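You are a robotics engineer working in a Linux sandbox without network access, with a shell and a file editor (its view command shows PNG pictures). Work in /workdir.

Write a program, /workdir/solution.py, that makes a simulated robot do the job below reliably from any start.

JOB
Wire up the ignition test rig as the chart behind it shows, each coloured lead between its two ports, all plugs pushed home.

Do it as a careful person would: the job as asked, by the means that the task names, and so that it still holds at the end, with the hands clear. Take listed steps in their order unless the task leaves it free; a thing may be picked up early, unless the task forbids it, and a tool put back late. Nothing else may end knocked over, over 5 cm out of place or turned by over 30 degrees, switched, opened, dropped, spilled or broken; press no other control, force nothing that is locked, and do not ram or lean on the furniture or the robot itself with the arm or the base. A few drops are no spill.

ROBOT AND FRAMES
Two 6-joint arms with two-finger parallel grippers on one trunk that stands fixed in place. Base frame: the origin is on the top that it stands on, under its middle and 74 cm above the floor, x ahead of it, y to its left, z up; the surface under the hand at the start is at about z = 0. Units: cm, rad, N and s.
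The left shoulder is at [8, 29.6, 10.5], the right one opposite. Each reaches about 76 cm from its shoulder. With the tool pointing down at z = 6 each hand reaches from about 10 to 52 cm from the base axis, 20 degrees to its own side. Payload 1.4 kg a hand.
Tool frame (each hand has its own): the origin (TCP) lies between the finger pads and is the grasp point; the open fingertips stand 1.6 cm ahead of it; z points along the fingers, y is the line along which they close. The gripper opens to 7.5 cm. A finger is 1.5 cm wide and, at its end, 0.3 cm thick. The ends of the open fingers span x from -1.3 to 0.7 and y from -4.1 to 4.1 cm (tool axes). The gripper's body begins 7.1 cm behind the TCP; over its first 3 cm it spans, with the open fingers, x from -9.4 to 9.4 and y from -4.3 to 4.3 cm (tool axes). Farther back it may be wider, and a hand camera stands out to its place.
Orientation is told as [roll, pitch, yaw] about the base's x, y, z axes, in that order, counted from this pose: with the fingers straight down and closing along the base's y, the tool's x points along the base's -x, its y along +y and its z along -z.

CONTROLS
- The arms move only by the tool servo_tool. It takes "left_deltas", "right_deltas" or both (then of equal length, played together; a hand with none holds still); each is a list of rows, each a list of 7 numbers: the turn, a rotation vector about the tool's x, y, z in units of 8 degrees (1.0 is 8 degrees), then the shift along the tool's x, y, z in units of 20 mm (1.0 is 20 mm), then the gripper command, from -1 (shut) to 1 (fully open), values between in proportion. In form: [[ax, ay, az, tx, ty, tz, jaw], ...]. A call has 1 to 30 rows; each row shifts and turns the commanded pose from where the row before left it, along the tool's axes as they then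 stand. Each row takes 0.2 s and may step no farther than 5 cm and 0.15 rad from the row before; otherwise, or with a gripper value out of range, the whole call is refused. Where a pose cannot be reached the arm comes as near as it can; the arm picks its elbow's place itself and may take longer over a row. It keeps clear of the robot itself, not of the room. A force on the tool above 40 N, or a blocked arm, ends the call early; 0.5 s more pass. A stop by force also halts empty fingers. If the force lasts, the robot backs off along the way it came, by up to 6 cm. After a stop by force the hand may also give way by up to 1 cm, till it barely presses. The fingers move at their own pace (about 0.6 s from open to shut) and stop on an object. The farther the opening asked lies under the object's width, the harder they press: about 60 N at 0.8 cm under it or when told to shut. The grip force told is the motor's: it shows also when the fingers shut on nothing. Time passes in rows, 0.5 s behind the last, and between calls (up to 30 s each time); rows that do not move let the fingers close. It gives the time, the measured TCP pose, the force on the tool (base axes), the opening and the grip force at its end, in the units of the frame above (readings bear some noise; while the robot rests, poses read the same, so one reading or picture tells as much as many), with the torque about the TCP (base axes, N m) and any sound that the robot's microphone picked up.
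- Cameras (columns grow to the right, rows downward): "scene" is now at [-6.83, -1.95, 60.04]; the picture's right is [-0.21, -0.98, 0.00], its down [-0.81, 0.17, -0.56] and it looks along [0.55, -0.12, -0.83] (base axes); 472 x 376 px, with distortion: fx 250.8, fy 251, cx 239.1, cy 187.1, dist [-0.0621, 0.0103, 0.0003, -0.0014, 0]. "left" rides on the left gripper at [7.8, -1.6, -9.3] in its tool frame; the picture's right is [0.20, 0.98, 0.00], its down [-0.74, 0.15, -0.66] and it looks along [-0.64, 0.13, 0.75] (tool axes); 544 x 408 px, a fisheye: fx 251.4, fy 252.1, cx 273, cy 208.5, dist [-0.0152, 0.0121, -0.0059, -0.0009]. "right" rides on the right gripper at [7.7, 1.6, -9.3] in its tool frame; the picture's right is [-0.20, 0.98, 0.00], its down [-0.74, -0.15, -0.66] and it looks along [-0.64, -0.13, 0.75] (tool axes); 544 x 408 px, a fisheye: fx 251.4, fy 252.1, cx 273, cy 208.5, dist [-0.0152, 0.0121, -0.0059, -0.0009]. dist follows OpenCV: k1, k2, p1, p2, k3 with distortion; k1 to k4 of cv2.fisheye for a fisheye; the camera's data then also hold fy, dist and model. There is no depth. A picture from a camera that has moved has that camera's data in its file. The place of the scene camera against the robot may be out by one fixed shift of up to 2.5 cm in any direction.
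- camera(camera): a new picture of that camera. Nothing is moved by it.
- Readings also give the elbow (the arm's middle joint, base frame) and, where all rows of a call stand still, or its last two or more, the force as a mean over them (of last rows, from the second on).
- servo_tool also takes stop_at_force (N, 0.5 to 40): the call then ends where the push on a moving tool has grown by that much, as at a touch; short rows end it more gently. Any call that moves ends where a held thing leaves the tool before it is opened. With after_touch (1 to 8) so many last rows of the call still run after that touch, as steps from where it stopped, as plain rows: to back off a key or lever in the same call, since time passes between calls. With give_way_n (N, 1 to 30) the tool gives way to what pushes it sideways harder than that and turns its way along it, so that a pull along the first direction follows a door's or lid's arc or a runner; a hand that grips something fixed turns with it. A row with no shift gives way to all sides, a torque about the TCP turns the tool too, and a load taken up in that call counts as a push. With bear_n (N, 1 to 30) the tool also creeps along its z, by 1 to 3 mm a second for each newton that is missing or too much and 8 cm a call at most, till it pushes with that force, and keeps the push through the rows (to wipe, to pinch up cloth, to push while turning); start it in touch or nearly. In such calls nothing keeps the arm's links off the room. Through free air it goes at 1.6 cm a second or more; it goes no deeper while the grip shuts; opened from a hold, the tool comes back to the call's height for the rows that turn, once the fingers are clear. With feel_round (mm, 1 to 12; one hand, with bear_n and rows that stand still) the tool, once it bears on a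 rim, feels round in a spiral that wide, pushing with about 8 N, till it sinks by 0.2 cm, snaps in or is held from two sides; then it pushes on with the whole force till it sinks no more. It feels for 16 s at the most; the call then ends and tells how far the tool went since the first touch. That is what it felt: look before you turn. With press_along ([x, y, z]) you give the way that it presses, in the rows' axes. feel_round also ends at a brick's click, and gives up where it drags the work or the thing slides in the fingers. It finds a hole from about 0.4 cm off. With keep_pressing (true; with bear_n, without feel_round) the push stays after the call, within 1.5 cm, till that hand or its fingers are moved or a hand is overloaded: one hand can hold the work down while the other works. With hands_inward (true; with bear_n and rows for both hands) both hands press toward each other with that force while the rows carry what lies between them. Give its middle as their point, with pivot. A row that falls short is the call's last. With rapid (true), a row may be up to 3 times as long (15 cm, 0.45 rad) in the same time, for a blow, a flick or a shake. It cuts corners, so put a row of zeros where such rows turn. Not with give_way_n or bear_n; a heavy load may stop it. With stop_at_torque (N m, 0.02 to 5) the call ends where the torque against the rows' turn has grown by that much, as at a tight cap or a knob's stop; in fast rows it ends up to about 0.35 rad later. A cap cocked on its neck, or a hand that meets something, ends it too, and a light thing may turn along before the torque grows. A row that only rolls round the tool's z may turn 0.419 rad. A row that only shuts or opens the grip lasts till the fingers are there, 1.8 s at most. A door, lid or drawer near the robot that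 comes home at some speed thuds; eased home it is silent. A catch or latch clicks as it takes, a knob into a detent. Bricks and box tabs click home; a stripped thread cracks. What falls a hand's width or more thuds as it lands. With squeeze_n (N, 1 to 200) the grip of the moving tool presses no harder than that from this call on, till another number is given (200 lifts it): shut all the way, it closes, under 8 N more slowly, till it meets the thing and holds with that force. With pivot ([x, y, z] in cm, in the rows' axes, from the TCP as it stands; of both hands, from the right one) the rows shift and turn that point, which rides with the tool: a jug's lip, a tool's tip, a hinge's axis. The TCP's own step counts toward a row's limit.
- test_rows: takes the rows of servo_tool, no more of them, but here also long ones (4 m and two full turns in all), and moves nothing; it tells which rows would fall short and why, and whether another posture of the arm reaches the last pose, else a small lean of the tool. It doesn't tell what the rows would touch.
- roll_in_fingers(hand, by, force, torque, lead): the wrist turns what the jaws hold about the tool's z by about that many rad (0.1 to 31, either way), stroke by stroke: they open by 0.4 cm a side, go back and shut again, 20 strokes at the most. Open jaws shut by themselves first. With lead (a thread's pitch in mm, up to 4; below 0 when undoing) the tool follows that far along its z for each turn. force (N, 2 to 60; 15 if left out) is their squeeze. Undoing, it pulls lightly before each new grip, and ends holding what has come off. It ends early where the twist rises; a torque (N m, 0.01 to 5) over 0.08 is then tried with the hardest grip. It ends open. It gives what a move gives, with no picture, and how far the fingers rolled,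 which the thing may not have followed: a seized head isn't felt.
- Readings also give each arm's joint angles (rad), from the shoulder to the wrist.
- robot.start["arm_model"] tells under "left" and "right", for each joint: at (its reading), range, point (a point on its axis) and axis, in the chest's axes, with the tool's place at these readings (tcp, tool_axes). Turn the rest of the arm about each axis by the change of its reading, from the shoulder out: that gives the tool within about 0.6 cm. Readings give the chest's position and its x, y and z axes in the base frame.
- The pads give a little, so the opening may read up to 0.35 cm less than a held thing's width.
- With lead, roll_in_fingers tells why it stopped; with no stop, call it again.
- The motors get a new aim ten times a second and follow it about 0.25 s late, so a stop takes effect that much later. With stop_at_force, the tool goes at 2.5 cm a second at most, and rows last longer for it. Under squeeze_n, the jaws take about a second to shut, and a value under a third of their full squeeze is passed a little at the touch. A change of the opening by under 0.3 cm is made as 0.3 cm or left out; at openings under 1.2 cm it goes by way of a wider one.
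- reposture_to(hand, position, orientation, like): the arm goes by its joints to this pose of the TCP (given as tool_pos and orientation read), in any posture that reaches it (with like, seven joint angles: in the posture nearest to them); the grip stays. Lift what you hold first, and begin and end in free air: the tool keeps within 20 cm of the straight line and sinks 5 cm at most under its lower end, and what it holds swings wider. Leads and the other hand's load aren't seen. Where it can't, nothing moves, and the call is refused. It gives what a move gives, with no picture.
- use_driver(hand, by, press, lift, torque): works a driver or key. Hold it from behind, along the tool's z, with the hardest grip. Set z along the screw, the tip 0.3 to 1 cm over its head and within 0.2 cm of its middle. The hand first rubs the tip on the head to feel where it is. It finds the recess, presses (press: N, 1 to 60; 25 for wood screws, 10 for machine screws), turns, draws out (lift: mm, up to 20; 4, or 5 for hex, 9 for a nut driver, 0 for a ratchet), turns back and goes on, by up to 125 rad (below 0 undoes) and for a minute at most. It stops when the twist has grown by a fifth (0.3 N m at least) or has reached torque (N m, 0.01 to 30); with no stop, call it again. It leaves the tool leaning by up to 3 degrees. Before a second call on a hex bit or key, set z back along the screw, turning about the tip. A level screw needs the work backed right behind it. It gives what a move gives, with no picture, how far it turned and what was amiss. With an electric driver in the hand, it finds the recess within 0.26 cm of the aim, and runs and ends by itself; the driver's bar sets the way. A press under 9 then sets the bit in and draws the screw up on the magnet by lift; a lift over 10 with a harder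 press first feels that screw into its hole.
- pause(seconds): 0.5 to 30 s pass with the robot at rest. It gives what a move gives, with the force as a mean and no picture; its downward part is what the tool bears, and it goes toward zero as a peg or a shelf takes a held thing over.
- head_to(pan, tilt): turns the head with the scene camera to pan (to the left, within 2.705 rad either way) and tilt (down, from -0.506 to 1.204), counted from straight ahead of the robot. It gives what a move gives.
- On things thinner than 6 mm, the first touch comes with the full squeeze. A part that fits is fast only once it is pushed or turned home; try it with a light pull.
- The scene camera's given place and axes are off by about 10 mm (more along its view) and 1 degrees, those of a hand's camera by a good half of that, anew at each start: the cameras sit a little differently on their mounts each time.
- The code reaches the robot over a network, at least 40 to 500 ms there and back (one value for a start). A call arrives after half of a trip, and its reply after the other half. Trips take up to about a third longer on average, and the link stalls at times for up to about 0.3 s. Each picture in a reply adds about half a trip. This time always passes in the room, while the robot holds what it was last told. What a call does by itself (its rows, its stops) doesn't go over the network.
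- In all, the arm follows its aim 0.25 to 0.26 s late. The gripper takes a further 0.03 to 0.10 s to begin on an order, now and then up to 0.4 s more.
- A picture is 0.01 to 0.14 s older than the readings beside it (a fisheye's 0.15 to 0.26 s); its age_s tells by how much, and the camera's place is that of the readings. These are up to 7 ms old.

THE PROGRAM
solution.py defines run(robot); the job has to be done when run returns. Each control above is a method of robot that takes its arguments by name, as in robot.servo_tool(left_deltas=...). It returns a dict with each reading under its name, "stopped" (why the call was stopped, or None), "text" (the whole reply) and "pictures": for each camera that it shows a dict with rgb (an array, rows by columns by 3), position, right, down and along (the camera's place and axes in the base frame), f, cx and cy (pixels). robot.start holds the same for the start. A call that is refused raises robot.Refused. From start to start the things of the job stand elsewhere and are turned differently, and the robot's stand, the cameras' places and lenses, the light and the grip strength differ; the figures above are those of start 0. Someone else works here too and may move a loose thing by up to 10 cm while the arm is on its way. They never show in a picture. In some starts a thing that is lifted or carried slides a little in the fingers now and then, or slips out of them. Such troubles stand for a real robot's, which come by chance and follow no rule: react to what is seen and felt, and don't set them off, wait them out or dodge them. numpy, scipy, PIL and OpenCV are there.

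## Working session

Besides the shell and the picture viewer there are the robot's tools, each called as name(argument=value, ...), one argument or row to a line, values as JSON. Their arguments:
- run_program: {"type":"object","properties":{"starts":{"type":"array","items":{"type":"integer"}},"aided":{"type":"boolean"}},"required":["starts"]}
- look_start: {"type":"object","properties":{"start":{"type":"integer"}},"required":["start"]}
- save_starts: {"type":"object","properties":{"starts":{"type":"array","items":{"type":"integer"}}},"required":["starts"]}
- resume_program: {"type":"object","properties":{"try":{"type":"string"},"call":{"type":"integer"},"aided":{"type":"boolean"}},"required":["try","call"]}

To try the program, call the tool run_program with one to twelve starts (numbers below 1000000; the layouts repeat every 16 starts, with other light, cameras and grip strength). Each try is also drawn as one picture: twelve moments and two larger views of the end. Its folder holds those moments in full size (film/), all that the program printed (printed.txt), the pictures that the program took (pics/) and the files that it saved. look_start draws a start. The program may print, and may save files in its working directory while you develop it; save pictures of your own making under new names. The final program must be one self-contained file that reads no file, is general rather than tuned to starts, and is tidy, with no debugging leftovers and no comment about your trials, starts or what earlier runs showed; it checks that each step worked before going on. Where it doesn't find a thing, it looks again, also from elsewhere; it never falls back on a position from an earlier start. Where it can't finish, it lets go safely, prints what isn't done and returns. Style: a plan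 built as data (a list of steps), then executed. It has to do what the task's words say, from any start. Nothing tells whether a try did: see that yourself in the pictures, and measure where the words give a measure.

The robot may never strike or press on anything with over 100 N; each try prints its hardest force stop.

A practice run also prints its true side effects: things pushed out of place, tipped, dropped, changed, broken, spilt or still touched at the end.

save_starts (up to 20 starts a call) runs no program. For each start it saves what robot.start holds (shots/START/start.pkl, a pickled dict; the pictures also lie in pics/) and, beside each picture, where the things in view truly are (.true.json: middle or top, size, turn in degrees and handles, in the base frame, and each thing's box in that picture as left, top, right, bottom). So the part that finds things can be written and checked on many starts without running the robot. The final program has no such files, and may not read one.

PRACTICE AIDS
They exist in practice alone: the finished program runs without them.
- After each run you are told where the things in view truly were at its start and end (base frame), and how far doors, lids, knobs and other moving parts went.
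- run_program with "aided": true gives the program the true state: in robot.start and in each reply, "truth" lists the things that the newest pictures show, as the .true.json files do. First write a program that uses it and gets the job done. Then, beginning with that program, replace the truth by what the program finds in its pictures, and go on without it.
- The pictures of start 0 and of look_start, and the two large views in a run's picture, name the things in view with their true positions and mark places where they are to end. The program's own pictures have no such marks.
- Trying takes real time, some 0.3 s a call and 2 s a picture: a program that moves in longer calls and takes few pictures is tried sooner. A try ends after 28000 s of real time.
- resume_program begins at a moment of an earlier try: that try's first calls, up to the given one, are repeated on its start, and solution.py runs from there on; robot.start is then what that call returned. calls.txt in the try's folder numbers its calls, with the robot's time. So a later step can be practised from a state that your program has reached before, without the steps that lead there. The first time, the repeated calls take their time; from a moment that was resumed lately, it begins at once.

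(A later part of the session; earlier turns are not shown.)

run_program(
  starts=[0,8,5,9],
  aided=true,
)

```text
start 0: the program ran to its end; ended at 830 s after 504 calls; force stops 0; side effects: none; picture: runs/015_start0/film.png
truly, at the start (base frame, cm): red lead middle [15.0, -10.8, 0.4]; red plug middle [15.6, -1.2, 0.6], turned -58.0 degrees; red plug middle [24.1, -12.9, 0.7], turned -45.0 degrees; yellow lead middle [16.1, -11.9, 0.4]; yellow plug middle [12.3, 4.7, 0.6], turned -45.0 degrees; yellow plug middle [32.7, -15.4, 0.6], turned -46.0 degrees; green lead middle [35.4, -41.3, 0.2]; green plug middle [32.3, -24.5, 0.6], turned -47.0 degrees; green plug middle [51.9, -45.8, 0.6], turned -47.0 degrees; white lead middle [48.7, -40.1, 0.3]; white plug middle [45.3, -30.7, 0.6], turned -33.0 degrees; white plug middle [58.7, -39.5, 0.6], turned -33.0 degrees
truly, at the end (base frame, cm): red lead middle [20.6, -5.7, 2.9]; red plug middle [21.5, 3.1, 4.2], turned -46.0 degrees; red plug middle [29.3, -4.7, 4.2], turned -44.0 degrees; yellow lead middle [22.3, -9.6, 2.6]; yellow plug middle [18.7, 5.9, 4.2], turned -45.0 degrees; yellow plug middle [37.9, -13.3, 4.2], turned -46.0 degrees; green lead middle [45.4, -34.6, 1.8]; green plug middle [43.3, -18.7, 4.2], turned -45.0 degrees; green plug middle [61.4, -36.8, 4.2], turned -45.0 degrees; white lead middle [49.7, -35.0, 3.3]; white plug middle [50.8, -26.2, 4.2], turned -46.0 degrees; white plug middle [58.6, -34.0, 4.2], turned -45.0 degrees
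All leads are connected.
calls 505 pics 93 clock 830.2 real 1030 troubles 2

start 8: the program ran to its end; ended at 835 s after 579 calls; force stops 0; side effects: none; picture: runs/015_start8/film.png
truly, at the start (base frame, cm): red lead middle [21.3, -27.7, 0.3]; red plug middle [16.0, -19.3, 0.6], turned -21.0 degrees; red plug middle [30.9, -25.1, 0.6], turned -21.0 degrees; yellow lead middle [15.3, -10.6, 0.2]; yellow plug middle [11.4, 6.1, 0.6], turned -45.0 degrees; yellow plug middle [32.0, -14.3, 0.6], turned -45.0 degrees; green lead middle [42.8, -40.6, 0.2]; green plug middle [37.2, -24.5, 0.6], turned -39.0 degrees; green plug middle [59.8, -42.7, 0.6], turned -39.0 degrees; white lead middle [42.8, -38.5, 0.3]; white plug middle [38.3, -29.7, 0.6], turned -26.0 degrees; white plug middle [52.6, -36.8, 0.6], turned -26.0 degrees
truly, at the end (base frame, cm): red lead middle [20.4, -5.7, 3.2]; red plug middle [21.5, 3.1, 4.2], turned -45.0 degrees; red plug middle [29.2, -4.7, 4.2], turned -45.0 degrees; yellow lead middle [17.3, -14.8, 0.2]; yellow plug middle [13.0, 0.4, 0.6], turned -47.0 degrees; yellow plug middle [32.5, -14.5, 0.6], turned -19.0 degrees; green lead middle [45.4, -34.6, 1.8]; green plug middle [43.3, -18.7, 4.2], turned -45.0 degrees; green plug middle [61.4, -36.9, 4.2], turned -46.0 degrees; white lead middle [49.7, -35.0, 3.3]; white plug middle [50.8, -26.2, 4.2], turned -46.0 degrees; white plug middle [58.6, -34.0, 4.2], turned -45.0 degrees
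Gave up: the arm was stopped
Not connected: yellow to KEY OUT, yellow to UNIT FEED
calls 580 pics 95 clock 834.7 real 922 troubles 13

start 5: the program ran to its end; ended at 926 s after 673 calls; force stops 1, the hardest at 47 N; side effects: none; picture: runs/015_start5/film.png
truly, at the start (base frame, cm): red lead middle [10.3, -9.5, 0.3]; red plug middle [10.2, 0.2, 0.6], turned -55.0 degrees; red plug middle [20.1, -12.1, 0.6], turned -53.0 degrees; yellow lead middle [14.9, -17.7, 0.3]; yellow plug middle [21.2, -2.1, 0.6], turned -79.0 degrees; yellow plug middle [27.3, -30.2, 0.6], turned -84.0 degrees; green lead middle [40.4, -39.1, 0.2]; green plug middle [32.4, -23.3, 0.6], turned -33.0 degrees; green plug middle [56.8, -39.0, 0.6], turned -33.0 degrees; white lead middle [40.1, -33.0, 0.3]; white plug middle [40.4, -23.0, 0.6], turned -55.0 degrees; white plug middle [49.5, -36.2, 0.6], turned -55.0 degrees
truly, at the end (base frame, cm): red lead middle [14.8, -2.4, 1.7]; red plug middle [9.9, 5.8, 0.6], turned -27.0 degrees; red plug middle [25.7, -1.1, 4.2], turned -45.0 degrees; yellow lead middle [13.2, -17.4, 0.3]; yellow plug middle [14.0, 2.0, 0.7], turned -47.0 degrees; yellow plug middle [26.8, -31.1, 0.6], turned -89.0 degrees; green lead middle [42.6, -31.5, 1.9]; green plug middle [39.7, -15.1, 4.2], turned -45.0 degrees; green plug middle [57.9, -33.3, 4.2], turned -45.0 degrees; white lead middle [46.2, -31.5, 3.3]; white plug middle [47.3, -22.7, 4.2], turned -46.0 degrees; white plug middle [55.1, -30.5, 4.2], turned -45.0 degrees
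Not connected: red to KEY BATT, yellow to KEY OUT, yellow to UNIT FEED
calls 674 pics 118 clock 926.0 real 1002 troubles 14

start 9: the program ran to its end; ended at 864 s after 572 calls; force stops 0; side effects: none; picture: runs/015_start9/film.png
truly, at the start (base frame, cm): red lead middle [13.9, -13.1, 0.3]; red plug middle [13.1, -3.2, 0.6], turned -49.0 degrees; red plug middle [23.7, -15.2, 0.6], turned -48.0 degrees; yellow lead middle [14.8, -17.4, 0.2]; yellow plug middle [9.0, -1.3, 0.6], turned -38.0 degrees; yellow plug middle [31.8, -19.2, 0.6], turned -38.0 degrees; green lead middle [38.0, -40.4, 0.2]; green plug middle [26.1, -27.5, 0.6], turned -8.0 degrees; green plug middle [53.6, -34.2, 0.6], turned -12.0 degrees; white lead middle [42.6, -42.0, 0.4]; white plug middle [41.5, -31.4, 0.6], turned -42.0 degrees; white plug middle [52.2, -44.7, 0.6], turned -51.0 degrees
truly, at the end (base frame, cm): red lead middle [20.4, -5.5, 2.9]; red plug middle [21.5, 3.1, 4.2], turned -46.0 degrees; red plug middle [29.3, -4.7, 4.2], turned -44.0 degrees; yellow lead middle [19.3, -13.2, 1.1]; yellow plug middle [13.2, 0.3, 0.6], turned -47.0 degrees; yellow plug middle [37.9, -13.3, 4.2], turned -46.0 degrees; green lead middle [43.0, -35.0, 1.2]; green plug middle [43.2, -18.7, 4.2], turned -46.0 degrees; green plug middle [53.7, -34.4, 0.6], turned -6.0 degrees; white lead middle [49.7, -35.0, 3.4]; white plug middle [50.8, -26.2, 4.2], turned -46.0 degrees; white plug middle [58.6, -34.0, 4.2], turned -45.0 degrees
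Not connected: green to COIL UNIT, yellow to KEY OUT
calls 573 pics 121 clock 863.5 real 960 troubles 8
```

```bash
cd /workdir; ls; ls runs | tail -8; wc -l src/*.py; cd dev; cat sm.py; python3 sm.py '015_*' | cut -c1-220 | head -120
```

```text
dev
pics
runs
shots
solution.py
src
start0
view
012_start0
013_start0
013_start8
014_start0
015_start0
015_start5
015_start8
015_start9
  167 src/a_head.py
  202 src/b_view.py
  239 src/c_plug.py
   81 src/d_bear.py
  144 src/e_hand.py
  321 src/f_job.py
 1154 total
import sys,re,glob
for d in sorted(sum([glob.glob(f'/workdir/runs/{a}') for a in sys.argv[1:]],[]),key=lambda d:(d.split('/')[-1][:3],int(d.split('start')[1]))):
    out=[]; cur=None; last=None
    for l in open(d+'/notes.txt'):
        w=l.split()
        if len(w)<2: continue
        if w[1]=='INSPECT':
            key=w[2][0]+':'+w[4]
            if key!=cur: out.append('\n   '+key if w[-1]=='None' or cur is None or 1 else key); cur=key
            if w[-1]!='None': out.append('gap='+w[-1])
        elif w[1]=='PICK': out.append('@%s pick(%s)'%(w[0],re.sub(r'\.\d+|[\[\]]','',' '.join(w[3:])).replace(' grip 40 0 0','').replace('  ',' ')))
        elif w[1]=='TROUBLE': out.append('!%s:%s'%(w[0],' '.join(w[2:])))
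        elif w[1]=='STOP': out.append('STOP'+' '.join(w[2:])[20:110])
        elif w[1]=='LAY': out.append('lay(%s,%s)'%(w[2],w[3]))
        elif w[1]=='probe': out.append('p')
        elif w[1]=='push':
            if w[3]=='True' and last!='True': out.append('snap'+w[2])
            last=w[3]
    lines=' '.join(out).split('\n')
    clean=[re.fullmatch(r'\s*\w:\w+ (@\d+ pick\([-\d ]+\) p snap(\d+) )?gap=(-?0.[01]\d)\s*',x) for x in lines[1:]]
    print(d.split('/')[-1],'clean:',' '.join('%s/%s'%(m[2],m[3]) for m in clean if m and m[2]))
    for x,m in zip(lines[1:],clean):
        if not m: print(x[:600])
015_start0 clean: 14/-0.01 17/-0.03 11/-0.16 11/0.00 23/-0.04
   w:SPARK @82 pick(29 -5 0) p p p p !155:the plug has slid in the fingers lay(25.50,-8.00) @172 pick(29 -5 -5) p snap11 gap=-0.02 
   r:BATT @307 pick(-28 -8 -14) !315:the plug has to be taken anew lay(-27.00,-8.00) @332 pick(-26 -7 -10) p snap23 gap=-0.05 
   y:OUT @420 pick(-36 -4 14 grip 40 0 20) p snap20 gap=-0.14 
015_start5 clean: 17/-0.00 11/-0.04 20/-0.04 14/-0.13
   r:BATT @209 pick(-28 -11 -10 grip 25 0 0) !217:the plug has to be taken anew lay(-27.00,-8.00) @237 pick(-26 -7 -10 grip 25 0 0) !244:the plug has to be taken anew lay(-27.00,-8.00) @264 pick(-26 -7 -9 grip 25 0 0) !2
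   r:PLUS @314 pick(-11 -12 -9 grip 25 0 0) STOPreach, approached as far as the arm can: row 1 (row 1: the arm would meet the robot's body !323:the arm was stopped @336 pick(-11 -12 -9 grip 25 0 0) !343:the plug has to b
   y:OUT @404 pick(-19 -5 -44) !415:the port is out of reach lay(-26.50,-8.00) @447 pick(-26 -7 -3) !458:the port is out of reach lay(-26.50,-8.00) @490 pick(-26 -7 -3) !501:the port is out of reach lay(-26.50,-8.00) @53
   y:FEED @585 pick(6 -21 -45 grip 25 10 0) STOPreach, approached as far as the arm can: row 2 (row 2: the arm would meet the robot's body !587:the arm was stopped @614 pick(6 -21 -45 grip 25 10 0) STOPreach, approached 
015_start8 clean: 14/-0.01 17/-0.05 20/0.05
   w:SPARK @78 pick(29 -3 5) !85:something is under the fingers @95 pick(29 -3 4) p snap11 gap=-0.02 
   g:UNIT @187 pick(32 -6 -0) !194:something is under the fingers @204 pick(32 -6 -0) !212:the plug has to be taken anew lay(29.50,-8.00) @229 pick(29 -7 0) p snap20 gap=-0.12 
   r:BATT @298 pick(-14 -20 23 grip 40 10 20) !304:the plug has to be taken anew lay(-27.00,-8.00) @323 pick(-27 -7 0) p snap17 gap=-0.05 
   y:OUT @430 pick(-36 -6 1 grip 25 0 20) !437:the plug has to be taken anew lay(-23.50,-8.00) @464 pick(-22 -7 -17) p STOPreach, approached as far as the arm can: row 1 (row 1: the arm would meet the robot's body !478:t
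015_start9 clean: 14/0.02 11/-0.05 20/-0.07 17/-0.02 20/-0.03 17/-0.05
   g:UNIT @171 pick(22 -4 38 grip 40 -10 0) !174:the plug is gone @209 pick(22 -4 39 grip 40 -10 0) !212:the plug is gone @247 pick(22 -4 38 grip 40 -10 0) !250:the plug is gone @285 pick(22 -4 38 grip 40 -10 0) !288:the
   y:OUT @414 pick(-32 -13 4 grip -5 10 0) !421:the plug has to be taken anew lay(-23.50,-10.00) @445 pick(-24 -10 -9) !454:the plug has to be taken anew lay(-31.00,-10.00) @475 pick(-31 -10 -4 grip 40 10 0) !484:the plu
```

```bash
cd /workdir/src; cat a_head.py e_hand.py
```

```text
"""Wire up the ignition test rig with the right arm.

Lengths are in cm, angles in rad unless a name says degrees. A pose is a 4 x 4 matrix. Things are
placed in the rig frame: its origin is on the bench under the STOP port, x runs to the right along
the fronts of the modules, y into them and z up. A plug's frame has its origin in the middle of the
body and y along the pin.
"""
from collections import namedtuple

import cv2
import numpy as np
from scipy import ndimage, optimize
from scipy.spatial.transform import Rotation

# The chart: each lead with its two ports. STOP stays empty.
CHART = {
    "white": ("TESTER PLUG", "COIL SPARK"),
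    "green": ("UNIT COIL", "COIL UNIT"),
    "red": ("KEY BATT", "BATTERY PLUS"),
    "yellow": ("KEY OUT", "UNIT FEED"),
}

# The build of the rig, of a plug and of the fingers.
PORTS = {"KEY OUT": -31.0, "KEY BATT": -27.0, "BATTERY PLUS": -16.0, "UNIT FEED": -3.8,
         "UNIT STOP": 0.0, "UNIT COIL": 3.8, "TESTER PLUG": 14.5, "COIL SPARK": 25.5,
         "COIL UNIT": 29.5}
PORT_HEIGHT = 4.22
LABEL_HEIGHT = 1.7
Module = namedtuple("Module", "colour middle width top highest")
MODULES = [Module("grey", -29.0, 8.2, 7.0, 11.0), Module("black", -16.0, 11.0, 9.2, 10.2),
           Module("blue", 0.0, 11.8, 7.0, 8.2), Module("yellow", 14.5, 7.4, 7.0, 10.5),
           Module("red", 27.5, 8.2, 7.0, 11.0)]
MODULE_DEPTH = 7.0
PLATE = 0.6  # the thickness of the plate under the modules
BODY = np.array([0.6, 1.3, 0.6])  # half sizes
BODY_ROUNDING = 0.15
PIN_LENGTH = 1.4
SLEEVE_RADIUS = 0.37
FINGERTIP = np.array([0.5, 0, 1.6])  # the corner nearest to the camera, in the tool frame
FINGER_OUTLINES = np.array([  # wide open, as the hand's camera sees them
    [[-2.83, 3.75, -1.58], [-0.65, 3.71, 1.49], [0.5, 3.75, 1.6], [0.73, 3.93, 1.36],
     [0.84, 4.37, -1.45], [1.15, 5.51, -4.75]],
    [[-2.73, -3.74, -1.15], [-0.55, -3.74, 1.58], [0.5, -3.75, 1.6], [0.75, -3.86, 1.37],
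     [1.16, -3.97, -1.78], [1.72, -4.75, -5.38]]])
WIDE, NARROW, SHUT = 7.5, 2.5, 0.0  # openings

RIGHT, AHEAD, UP = np.eye(3)


class Trouble(Exception):
    """A step did not work."""


# ---------------------------------------------------------------- geometry

def pose(position=(0, 0, 0), turn=(0, 0, 0)):
    """The pose at a position, turned by a rotation vector."""
    result = np.eye(4)
    result[:3, :3] = cv2.Rodrigues(np.array(turn, float))[0]
    result[:3, 3] = position
    return result


def inverse(frame):
    return np.linalg.inv(frame)


def place(frame, points):
    return np.asarray(points, float) @ frame[:3, :3].T + frame[:3, 3]


def turn_of(matrix):
    return Rotation.from_matrix(matrix[:3, :3]).as_rotvec()


def nudged(frame, change):
    """A pose shifted and turned about its own origin, along the axes that it is given in."""
    result = pose(frame[:3, 3] + change[:3], change[3:6])
    result[:3, :3] = result[:3, :3] @ frame[:3, :3]
    return result


def shifted(frame, shift):
    return pose(shift) @ frame


def difference(frame, other):
    """The change that nudges the other pose onto the first."""
    return np.r_[frame[:3, 3] - other[:3, 3], turn_of(frame[:3, :3] @ other[:3, :3].T)]


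def apart(frame, other):
    return np.linalg.norm(frame[:3, 3] - other[:3, 3])


def stance(x, y, z, tilt, yaw=0, roll=0):
    """A pose of the hand with its camera behind it. From straight down the fingers are tilted
    forward, rolled about y and turned to the left, by degrees."""
    turn = Rotation.from_euler("xyz", [tilt, roll, yaw], degrees=True).as_matrix()
    return pose((x, y, z), turn_of(turn @ -np.array([AHEAD, RIGHT, UP]).T))


def unit(vectors):
    return vectors / (np.linalg.norm(vectors, axis=-1, keepdims=True) + 1e-12)


def grid(*axes):
    """All combinations of the values of the axes, one to a row."""
    return np.stack(np.meshgrid(*map(np.atleast_1d, axes), indexing="ij"), -1).reshape(-1, len(axes))


def climb(score, start, spread, rounds=12, count=300):
    """The values near start that score best, by the cross-entropy method, and their score."""
    random = np.random.default_rng(0)
    mean, covariance = np.array(start, float), np.diag(np.square(spread))
    for _ in range(rounds):
        trials = random.multivariate_normal(mean, covariance, count)
        best = trials[np.argsort(-score(trials))[:count // 8]]
        mean, covariance = best.mean(0), 0.75 * np.cov(best.T) + 0.25 * covariance
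    return mean, float(score(mean[None])[0])


class Kinematics:
    """The right arm as its readings tell it, in the base frame."""

    JOINTS = [0, 1, 3, 4, 5, 6]
    STIFFNESS = np.array([150, 150, 150, 14, 16, 16])  # N m / rad

    def __init__(self, start):
        model, chest = start["arm_model"]["right"], np.array(start["chest position"])
        self.at, self.range, points, axes = (
            np.array(model[key], float)[self.JOINTS] for key in ("at", "range", "point", "axis"))
        self.points, self.axes = points + chest, unit(axes)
        self.tool = pose(model["tcp"] + chest, turn_of(np.array(model["tool_axes"]).T))

    def forward(self, angles):
        """The tool's pose and its Jacobian."""
        frame, points, axes = np.eye(4), [], []
        for point, axis, angle in zip(self.points, self.axes, angles - self.at):
            points.append(place(frame, point))
            axes.append(frame[:3, :3] @ axis)
            step = pose(turn=axis * angle)
            step[:3, 3] = point - step[:3, :3] @ point
            frame = frame @ step
        tool = frame @ self.tool
        return tool, np.hstack([np.cross(axes, tool[:3, 3] - points), axes]).T

    def solve(self, goal):
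        """The joint angles for a pose, and how far they are from the nearest end of a range."""
        angles, weight = self.at.copy(), np.repeat([1.0, 20.0], 3)
        for _ in range(40):
            tool, jacobian = self.forward(angles)
            error, jacobian = weight * difference(goal, tool), weight[:, None] * jacobian
            if np.linalg.norm(error) < 0.01:
                return angles, min(np.min(angles - self.range[:, 0]),
                                   np.min(self.range[:, 1] - angles))
            step = np.linalg.solve(jacobian.T @ jacobian + 0.5 * np.eye(6), jacobian.T @ error)
            angles += step * min(1, 0.5 / np.abs(step).max())
        return angles, -1.0

    def pushing(self, goal, force):
        """The pose to command so that the soft joints, given way, press with a force at goal."""
        angles = self.solve(goal)[0]
        tool, jacobian = self.forward(angles)
        torques = jacobian[:3].T @ force / 100
        return nudged(goal, difference(self.forward(angles + torques / self.STIFFNESS)[0], tool))


# ---------------------------------------------------------------- the hand

def told_pose(reply):
    """The tool's pose as read, in the base frame."""
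    turn = Rotation.from_euler("xyz", reply["right_orientation"]).as_matrix()
    return pose(reply["right_tool_pos"], turn_of(turn @ np.diag([-1.0, 1, -1])))


def clears_rig(hand):
    """Whether the front of the fingers and of the gripper stays off the modules."""
    sides = [np.linspace([-0.7, side, 1.6], [-8.5, 3 * side, -7.1], 10) for side in (-1.5, 1.5)]
    x, y, z = place(hand, np.vstack(sides)).T
    return not any(np.any((np.abs(x - module.middle) < module.width / 2 + 1) & (z < module.highest + 0.5)
                          & (y > (-0.3 if z[0] < 3 else 0.3))) for module in MODULES)


class Hand:
    """The right hand, moved and watched in the rig frame."""

    TRAVEL_HEIGHT = 8.5
    CROSSING = stance(-5, -9, 11, 25)  # free on all sides, for ways that cannot be straight
    MOST_TRIM = np.repeat([0.9, 0.04], 3)  # of a command against its goal

    def __init__(self, robot, bearings):
        self.robot, self.bearings = robot, bearings
        self.told = self.command = told_pose(robot.start)
        self.asked_opening, self.opening = WIDE, robot.start["right_opening"]
        self.error = np.zeros(6)  # of the bearings, where the hand looked last
        self.sag = np.zeros(3)  # from the tool to its command, where the hand settled last
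        self.snapped = False

    def where(self):
        return nudged(self.bearings.hand(self.told), self.error)

    def rows(self, commands, step):
        """The rows that lead through commanded poses in steps no longer than step."""
        rows = []
        for start, end in zip([self.command, *commands], commands):
            change = inverse(start) @ end
            shift, turn = change[:3, 3], turn_of(change)
            count = 1 + int(max(np.linalg.norm(shift), 25 * np.linalg.norm(turn)) / step)
            for index in range(count):
                row = np.r_[turn / np.radians(8), shift @ pose(turn=turn * index / count)[:3, :3] / 2]
                rows.append([*map(float, row / count), 2 * self.asked_opening / WIDE - 1])
        return rows

    def servo(self, rows, **options):
        """Run rows, and tell whether the tool stopped at a touch that was asked for."""
        reply = self.robot.servo_tool(right_deltas=rows, **options)
        self.told, self.opening = told_pose(reply), reply["right_opening"]
        self.snapped |= "snap" in str(reply.get("heard"))
        touched = "lies on the row's line" in reply["text"]
        if (reply["stopped"] and not touched) or "out of reach" in reply["text"]:
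            self.command = self.told
            note("STOP", [l for l in reply["text"].split("\n") if "stopped" in l or "reach" in l])  #D
            raise Trouble("the arm was stopped")
        return touched

    def play(self, commands, step=3.0, rest=2):
        """Run through commanded poses and rest for some rows."""
        rows = self.rows([*commands, *[commands[-1]] * rest], step)
        for first in range(0, len(rows), 30):
            self.servo(rows[first:first + 30])
        self.command = commands[-1]

    def set_opening(self, opening, shift=(0, 0, 0)):
        self.asked_opening = opening
        self.play([shifted(self.command, shift)], rest=4)

    def reaches(self, goal):
        return clears_rig(goal) and self.bearings.arm.solve(self.bearings.reading(goal))[1] > 0.02

    def travel(self, goal, *onward):
        """Go over the things on the bench to a pose, if it and the poses onward are within reach."""
        if not all(self.reaches(each) for each in (goal, *onward)):
            return False
        leaving, arriving = (shifted(end, max(self.TRAVEL_HEIGHT - end[2, 3], 0) * UP)
                             for end in (self.where(), goal))
        for way in ([leaving, arriving, goal], [leaving, self.CROSSING, arriving, goal]):
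            commands = [self.bearings.reading(each) for each in (*way, *onward)]
            verdict = self.robot.test_rows(right_deltas=self.rows(commands, 7.0)[:30])["text"]
            if "every row is in reach" in verdict:
                self.error = np.zeros(6)
                self.play(commands[:len(way)], 2.0 if self.asked_opening == SHUT else 3.5)
                return True
            if "no clear posture" in verdict:
                break
        return False

    def steer(self, goal, step=1.5):
        """Move by what is missing to a pose nearby."""
        aim = nudged(self.bearings.hand(self.command), difference(goal, self.where()))
        trim = np.clip(difference(aim, goal) + self.error, -self.MOST_TRIM, self.MOST_TRIM)
        self.play([self.bearings.reading(nudged(goal, trim - self.error))], step)

    def settle(self, goal, tolerance, weights=(1, 1, 1)):
        """Steer in free air till the joints' friction leaves no more than tolerance."""
        for _ in range(6):
            self.steer(goal)
            e = difference(self.where(), goal); t = difference(self.command, self.told)  #D
            note("      settle", e[:3], np.degrees(e[3:]), "trim", t[:3])  #D
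            if np.linalg.norm(difference(goal, self.where())[:3] * weights) < tolerance:
                break
        self.sag = difference(self.command, self.told)[:3]

    def touch_down(self, height):
        """Sink till the hand rests lightly at about a height, and tell how far above it that is."""
        for force in (4, 8):
            end = shifted(self.command, (height - 0.5 - self.where()[2, 3]) * UP)
            if self.servo(self.rows([end], 0.2)[:30], stop_at_force=force):
                end[2, 3] = self.told[2, 3]
            self.command = end
            left = self.where()[2, 3] - height
            note("      touch", force, left, LAST["stopped"], LAST["right_wrist_force"])  #D
            self.play([shifted(end, (self.told[2, 3] + self.sag[2] + 0.08 - end[2, 3]) * UP)])
            if left < 0.3:
                break
        return left

    def push(self, goal, force, offsets):
        """Press toward the rig with a force, in line with a pose but for offsets across and up."""
        commands = []
        for across, up in offsets:
            aim = shifted(goal, (across, self.where()[1, 3] - goal[1, 3], up))
            reading = self.bearings.reading(nudged(aim, -self.error))
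            pushing = self.bearings.arm.pushing(reading, force * self.bearings.rig()[:3, 1])
            commands += [shifted(pushing, self.sag)] * 3
        self.play(commands, 1.5, 0)
        e = difference(self.where(), goal); note("   push", force, self.snapped, e[:3], np.degrees(e[3:]), self.opening, LAST.get("right_wrist_force"))  #D

    def picture(self):
        view = View(self.robot.camera(camera="right")["pictures"]["right"])
        self.told = view.told @ inverse(self.bearings.told_mount)
        self.bearings.expect(view)
        return view

    def look(self):
        """A picture with its pose; what it tells of the hand's place is kept."""
        view = self.picture()
        seen = self.bearings.fix(view)
        self.error = difference(view.pose @ inverse(self.bearings.mount), self.bearings.hand(self.told))
        note("   look", len(seen), self.error[:3], np.degrees(self.error[3:]))  #D
        return view
```

```bash
cd /workdir/src; cat f_job.py
```

```text
# ---------------------------------------------------------------- the job

def grip(tilt, roll=0, yaw=0):
    """The hand's pose in the frame of a plug that it takes from the bench."""
    hand = stance(0, 0, 0, tilt, yaw, roll)
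    lower_finger = (NARROW / 2 + 0.2) * abs(hand[2, 1])
    return shifted(hand, (0, -0.45, 0.06 - BODY[2] + lower_finger) - place(hand, FINGERTIP))


def tilt_of(held):
    """By how many degrees the fingers lean forward when a plug held in them is level."""
    return np.degrees(np.arctan2(held[2, 1], -held[2, 2]))


def between_pads(held):
    """A plug's pose in the tool frame once the pads have centred it and laid it parallel to them."""
    along = unit(held[:3, 1] * [1, 0, 1])
    return pose(held[:3, 3] * [1, 0, 1], turn_of(np.array([-AHEAD, along, np.cross(-AHEAD, along)]).T))


def at_port(port, gap, roll=0):
    """The pose of a plug in line with a port, with a gap between its body and the module."""
    return pose(port_point(port) - (BODY[1] + gap) * AHEAD, np.radians(roll) * AHEAD)


def gap_of(plug):
    return -plug[1, 3] - BODY[1]


class Job:
    TRIES = 7
    SURVEY = [(9, -12, 13.5, 15), (22, -10, 13, 20, -20), (26, -7, 9, 40), (14, -7, 9, 40),
              (0, -7, 9, 40), (-4, -12, 14, 10), (-16, -7, 9, 40), (-20, -10, 14, 10, 20),
              (-27, -6, 9, 35)]
    LOOKOUTS = grid([-30, -15, 0, 12, 24], [-10, -22])
    GRIPS = sorted(grid([40, 25, 10, -5, -20], [0, -10, 10, -20, 20, -30, 30], [0, 20, -20]),
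                   key=lambda each: (40 - each[0]) / 20 + (each[1] / 14) ** 2 + abs(each[2]) / 14)
    ROLLS = (0, 10, -10, 20)
    PROBES = 0.2 * np.array([(0, 0), (0, 0), (0, 1), (0, -1), (1, 0), (-1, 0)])
    WIGGLE = np.array([(0, -0.1), (0, -0.35), (0, 0.15), (0.4, -0.1), (-0.4, -0.1), (0, -0.1)])
    HOME_GAP = 0.25

    def __init__(self, robot):
        self.robot = robot
        self.hand = self.bearings = None
        self.held = None  # the pose of the plug in the fingers, in the tool frame
        self.doubted = []  # where a plug was seen, but was not there on a closer look
        self.connected = set()

    def find_rig(self):
        """Find the rig with the scene camera, turning the head if need be."""
        start = self.robot.start
        rig = spot_rig(View(start["pictures"]["scene"]))
        for pan in (-0.3, 0.3, -0.8, 0.8):
            if rig is None:
                self.robot.head_to(pan=pan, tilt=0.9)
                rig = spot_rig(View(self.robot.camera(camera="scene")["pictures"]["scene"]))
        if rig is None:
            raise Trouble("the rig is not seen")
        mount = inverse(told_pose(start)) @ View(start["pictures"]["right"]).told
        self.bearings = Bearings(Kinematics(start), rig, mount)
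        self.hand = Hand(self.robot, self.bearings)

    def survey(self):
        """Look along the rig to learn where it, the hand and the fingers truly are."""
        bearings, views = self.bearings, []
        for place_ in self.SURVEY:
            if not self.hand.travel(stance(*place_)):
                note("survey skip", place_)  #D
                continue
            view = self.hand.picture()
            if not views:
                view.pose = match_colours(view)
            bearings.fix(view, *((1.8, 8) if len(views) < 3 else (1.0, 3)))
            seen = bearings.fix(view, 0.6, 3)
            note("survey", place_, len(seen))  #D
            if len(seen) >= (2 if views else 4):
                bearings.learn(view, seen)
                views.append(view)
        if len(views) < 4:
            raise Trouble("the ports are not seen")
        bearings.mount = find_mount(views, bearings.mount)
        note("values", bearings.values[:2], np.degrees(bearings.values[2:9]), bearings.values[9:12], np.degrees(bearings.values[12:]))  #D
        for view in views:
            bearings.expect(view)
            bearings.fix(view)
        for module in MODULES:
            front = np.array([module.middle, -15, 5])
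            nearest = min(views, key=lambda each: np.linalg.norm(each.pose[:3, 3] - front))
            bearings.marks += label_marks(nearest, module)
        note("marks", len(bearings.marks))  #D

    def connect(self, colour, port):
        """See to it that a plug of a colour is home in a port."""
        self.connected.discard(port)
        self.doubted = []
        for tries_left in range(self.TRIES, -1, -1):
            try:
                self.let_go(port)
                gap = self.inspect(colour, port)
                note("INSPECT", colour, port, gap)  #D
                if gap is not None and gap < self.HOME_GAP:
                    self.connected.add(port)
                    return
                if tries_left and gap is None:
                    self.pick(colour, self.find(colour, port))
                    self.press(self.enter(colour, port), (11, 14, 17, 20, 23, 23))
                elif tries_left:
                    self.press(self.take_at_port(colour, port, gap), (8, 14, 19, 23, 27, 31, 31))
            except Trouble as trouble:
                note("TROUBLE", trouble)  #D
                print(f"{colour} to {port}: {trouble}")

    def inspect(self, colour, port):
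        """The gap between a module and the plug in one of its ports, or None if there is no plug."""
        self.hand.asked_opening = WIDE
        x = PORTS[port]
        if not any(self.hand.travel(stance(*each)) for each in (
                (x, -6, 11, 10), (x - 2, -7, 11, 20, -20), (x - 7, -8, 11, 20, -30), (x - 3, -7, 9, 35))):
            raise Trouble("the port is out of reach")
        view = self.hand.look()
        if find_mark(view, ring_mark(port), 0.3) is not None:
            return None
        plug = find_plugged(view, colour, at_port(port, 0.3))
        if plug is not None: note_plug(colour, plug, self)  #D
        return None if plug is None else gap_of(plug)

    def find(self, colour, port):
        """The pose of the loose plug that lies on the port's side of its lead."""
        other, = set(CHART[colour]) - {port}
        loose, plugs, sure = 1 if other in self.connected else 2, [], []
        middle = PORTS[port] if loose == 1 else (PORTS[port] + PORTS[other]) / 2
        for x, y in sorted(self.LOOKOUTS, key=lambda each: np.hypot(each[0] - middle, each[1] + 5)):
            if any(self.hand.travel(stance(x, y, *each)) for each in ((12, 5), (11, 20), (11, 20, -30))):
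                plugs = distinct(plugs + spot_plugs(self.hand.look(), colour))
            else:  #D
                note("lookout skip", x, y)  #D
            sure = [each for each in plugs if all(apart(each.pose, gone) > 1.5 for gone in self.doubted)]
            if len(sure) >= loose:
                break
        if not plugs:
            raise Trouble("no plug is seen")
        return max(sure or plugs, key=lambda each: each.pose[0, 3] * (PORTS[port] - PORTS[other])).pose

    def pick(self, colour, plug):
        """Take a plug from the bench, at the tilt for plugging it in if the arm can."""
        hand = self.hand
        hand.asked_opening = NARROW
        for angles in self.GRIPS:
            grasp = grip(*angles)
            if hand.travel(shifted(plug @ grasp, 4.5 * UP), shifted(plug @ grasp, -0.5 * UP)):
                break
        else:
            raise Trouble("the plug is out of reach")
        note("PICK", colour, plug[:2, 3], np.degrees(turn_of(plug)[2]), "grip", angles.astype(int))  #D
        plug = self.confirm(colour, plug)
        note_plug(colour, plug, self)  #D
        hand.settle(shifted(plug @ grasp, 1.6 * UP), 0.15)
        if hand.touch_down((plug @ grasp)[2, 3]) > 0.8:
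            raise Trouble("something is under the fingers")
        self.close_on(plug, sink=(NARROW / 2 - BODY[0]) * abs(grasp[2, 1]))

    def confirm(self, colour, plug):
        """The exact pose of a plug that the hand hovers over, if it still lies there."""
        for rise in (0, 3):
            if rise:
                self.hand.steer(shifted(self.hand.where(), rise * UP))
            for each in spot_plugs(self.hand.look(), colour):
                if apart(each.pose, plug) < 2 and each.pose[:3, 1] @ plug[:3, 1] > 0.9:
                    return each.pose
        self.doubted.append(plug)
        raise Trouble("the plug is gone")

    def close_on(self, plug, sink=0.0):
        """Shut the fingers on a plug; rolled fingers sink meanwhile, to stay down on the bench."""
        self.hand.set_opening(SHUT, -sink * UP)
        self.held = between_pads(inverse(self.hand.where()) @ plug)
        note("closed", self.hand.opening)  #D
        if not self.holds_plug():
            raise Trouble("the fingers did not get the plug")

    def holds_plug(self):
        return self.hand.asked_opening == SHUT and abs(self.hand.opening - 2 * BODY[0] + 0.1) < 0.25

    def watch(self, colour):
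        """Look how the plug sits in the fingers now, and give its pose."""
        view = self.hand.look()
        hand = self.hand.where()
        plug = find_held(view, colour, hand @ between_pads(self.held))
        if plug is None or not self.holds_plug():
            raise Trouble("the plug has slipped")
        self.held = inverse(hand) @ plug
        note_plug(colour, plug, self)  #D
        return plug

    def well_held(self):
        """Whether the fingers hold the plug firmly and will stay off the module when it is home."""
        _, along, height = place(inverse(self.held), FINGERTIP)
        note("   held", tilt_of(self.held), along, height)  #D
        return 34 < tilt_of(self.held) < 56 and -1.1 < along < 0.25 and height < -0.05

    def enter(self, colour, port):
        """Bring the pin into a port as far as it goes easily, and give the plug's pose at home."""
        hand = self.hand
        if not self.well_held():
            raise Trouble("the plug has to be taken anew")
        for roll in self.ROLLS:
            home = at_port(port, 0, roll)
            goal = home @ inverse(self.held)
            if hand.travel(shifted(goal, (0, -4, 1)), goal):
                break
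        else:
            raise Trouble("the port is out of reach")
        self.watch(colour)
        hand.snapped = False
        for across, up in self.PROBES:
            def before(gap):
                return shifted(home, (across, -gap, up)) @ inverse(self.held)

            note("probe", across, up)  #D
            hand.steer(before(PIN_LENGTH + 1.2))
            for margin, tolerance in ((0.7, 0.08), (0.4, 0.05)):
                if not self.well_held():
                    raise Trouble("the plug has slid in the fingers")
                hand.settle(before(PIN_LENGTH + margin), tolerance, (1, 0, 1))
                self.watch(colour)
            hand.settle(before(PIN_LENGTH + 0.2), 0.05, (1, 0, 1))
            for depth in (0.2, 0.6):
                hand.steer(before(PIN_LENGTH - depth))
                e = difference(hand.where(), before(PIN_LENGTH - depth)); note("      in", depth, e[:3], np.degrees(e[3:]))  #D
            for force in (4, 8):
                hand.push(before(0), force, self.WIGGLE * force / 8)
            if hand.snapped or gap_of(self.watch(colour)) < PIN_LENGTH - 0.35:
                return home
            hand.push(before(0), 0, [(0, 0)])
        hand.steer(shifted(hand.where(), -2 * AHEAD))
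        raise Trouble("the pin does not find the port")

    def take_at_port(self, colour, port, gap):
        """Take hold of a plug that is not yet home, with the wrist low for a harder push."""
        hand = self.hand
        hand.asked_opening = NARROW
        for roll in self.ROLLS:
            plug = at_port(port, gap, roll)
            if hand.travel(shifted(plug @ grip(52), 3 * UP), plug @ grip(52)):
                break
        else:
            raise Trouble("the port is out of reach")
        hand.look()
        hand.settle(plug @ grip(52), 0.1)
        hand.snapped = False
        self.close_on(plug)
        return at_port(port, 0, roll)

    def press(self, home, forces):
        """Push the plug in harder and harder, wiggling it, till it has snapped home."""
        goal = home @ inverse(self.held)
        for force in forces:
            seating = self.hand.snapped
            self.hand.push(goal, force, self.WIGGLE)
            if seating:
                break
        self.hand.push(goal, 0, [(0, 0)])

    def let_go(self, port):
        """Leave what the fingers hold in its port or on the bench, and lift the hand off it."""
        hand, held = self.hand, self.held
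        self.held = None
        if held is not None and self.holds_plug() and gap_of(hand.where() @ held) > PIN_LENGTH - 0.3:
            self.lay_down(held, port)
        if hand.asked_opening == SHUT:
            hand.set_opening(NARROW)
        here = hand.where()
        if here[2, 3] < hand.TRAVEL_HEIGHT - 1:
            hand.steer(shifted(here, 2 * UP))
            hand.steer(shifted(here, (0, min(0, -5 - here[1, 3]), hand.TRAVEL_HEIGHT - here[2, 3])), 3)

    def lay_down(self, held, port):
        """Lay the plug near its port, pointing at the rig, where it is easy to take."""
        hand, tilt = self.hand, np.clip(tilt_of(held), -5, 40)
        taken = [PORTS[each] for each in self.connected]
        spots = sorted(grid(PORTS[port] + np.arange(-9, 10, 1.5), [-8, -10]), key=lambda spot: (
            any(abs(spot[0] - x) < 3 for x in taken), abs(spot[0] - PORTS[port]) - spot[1]))
        for x, y in spots:
            goal = stance(x, y, 0, tilt)
            lowest = np.vstack([FINGERTIP, place(held, grid(0, [-BODY[1], BODY[1]], -BODY[2]))])
            goal = shifted(goal, -place(goal, lowest)[:, 2].min() * UP)
            if hand.travel(shifted(goal, 2 * UP), goal, pose((x - 1, y + 1, BODY[2])) @ grip(40)):
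                note("LAY", x, y, tilt)  #D
                hand.look()
                hand.settle(shifted(goal, 1.2 * UP), 0.3)
                hand.touch_down(goal[2, 3])
                return
        hand.touch_down(2.0)

    def withdraw(self):
        """Let go and take the hand well away from the leads."""
        self.let_go("UNIT STOP")
        self.hand.asked_opening = WIDE
        if not self.hand.travel(stance(0, -12, 13, 10)):
            self.hand.steer(shifted(self.hand.where(), 3 * UP))


def make_plan():
    """The steps, each a method of Job with its arguments. The inner leads come before those that
    run round them, and each connection comes a second time, to check it and to mend it."""
    connections = [(Job.connect, colour, port) for colour, ports in CHART.items() for port in ports]
    return [(Job.find_rig,), (Job.survey,), *connections, *connections, (Job.withdraw,)]


def run(robot):
    job = Job(robot)
    try:
        for step, *arguments in make_plan():
            step(job, *arguments)
    except (Trouble, robot.Refused) as trouble:
        print("Gave up:", trouble)
    missing = [f"{colour} to {port}" for colour, ports in CHART.items() for port in ports
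               if port not in job.connected]
    print("Not connected: " + ", ".join(missing) if missing else "All leads are connected.")
```

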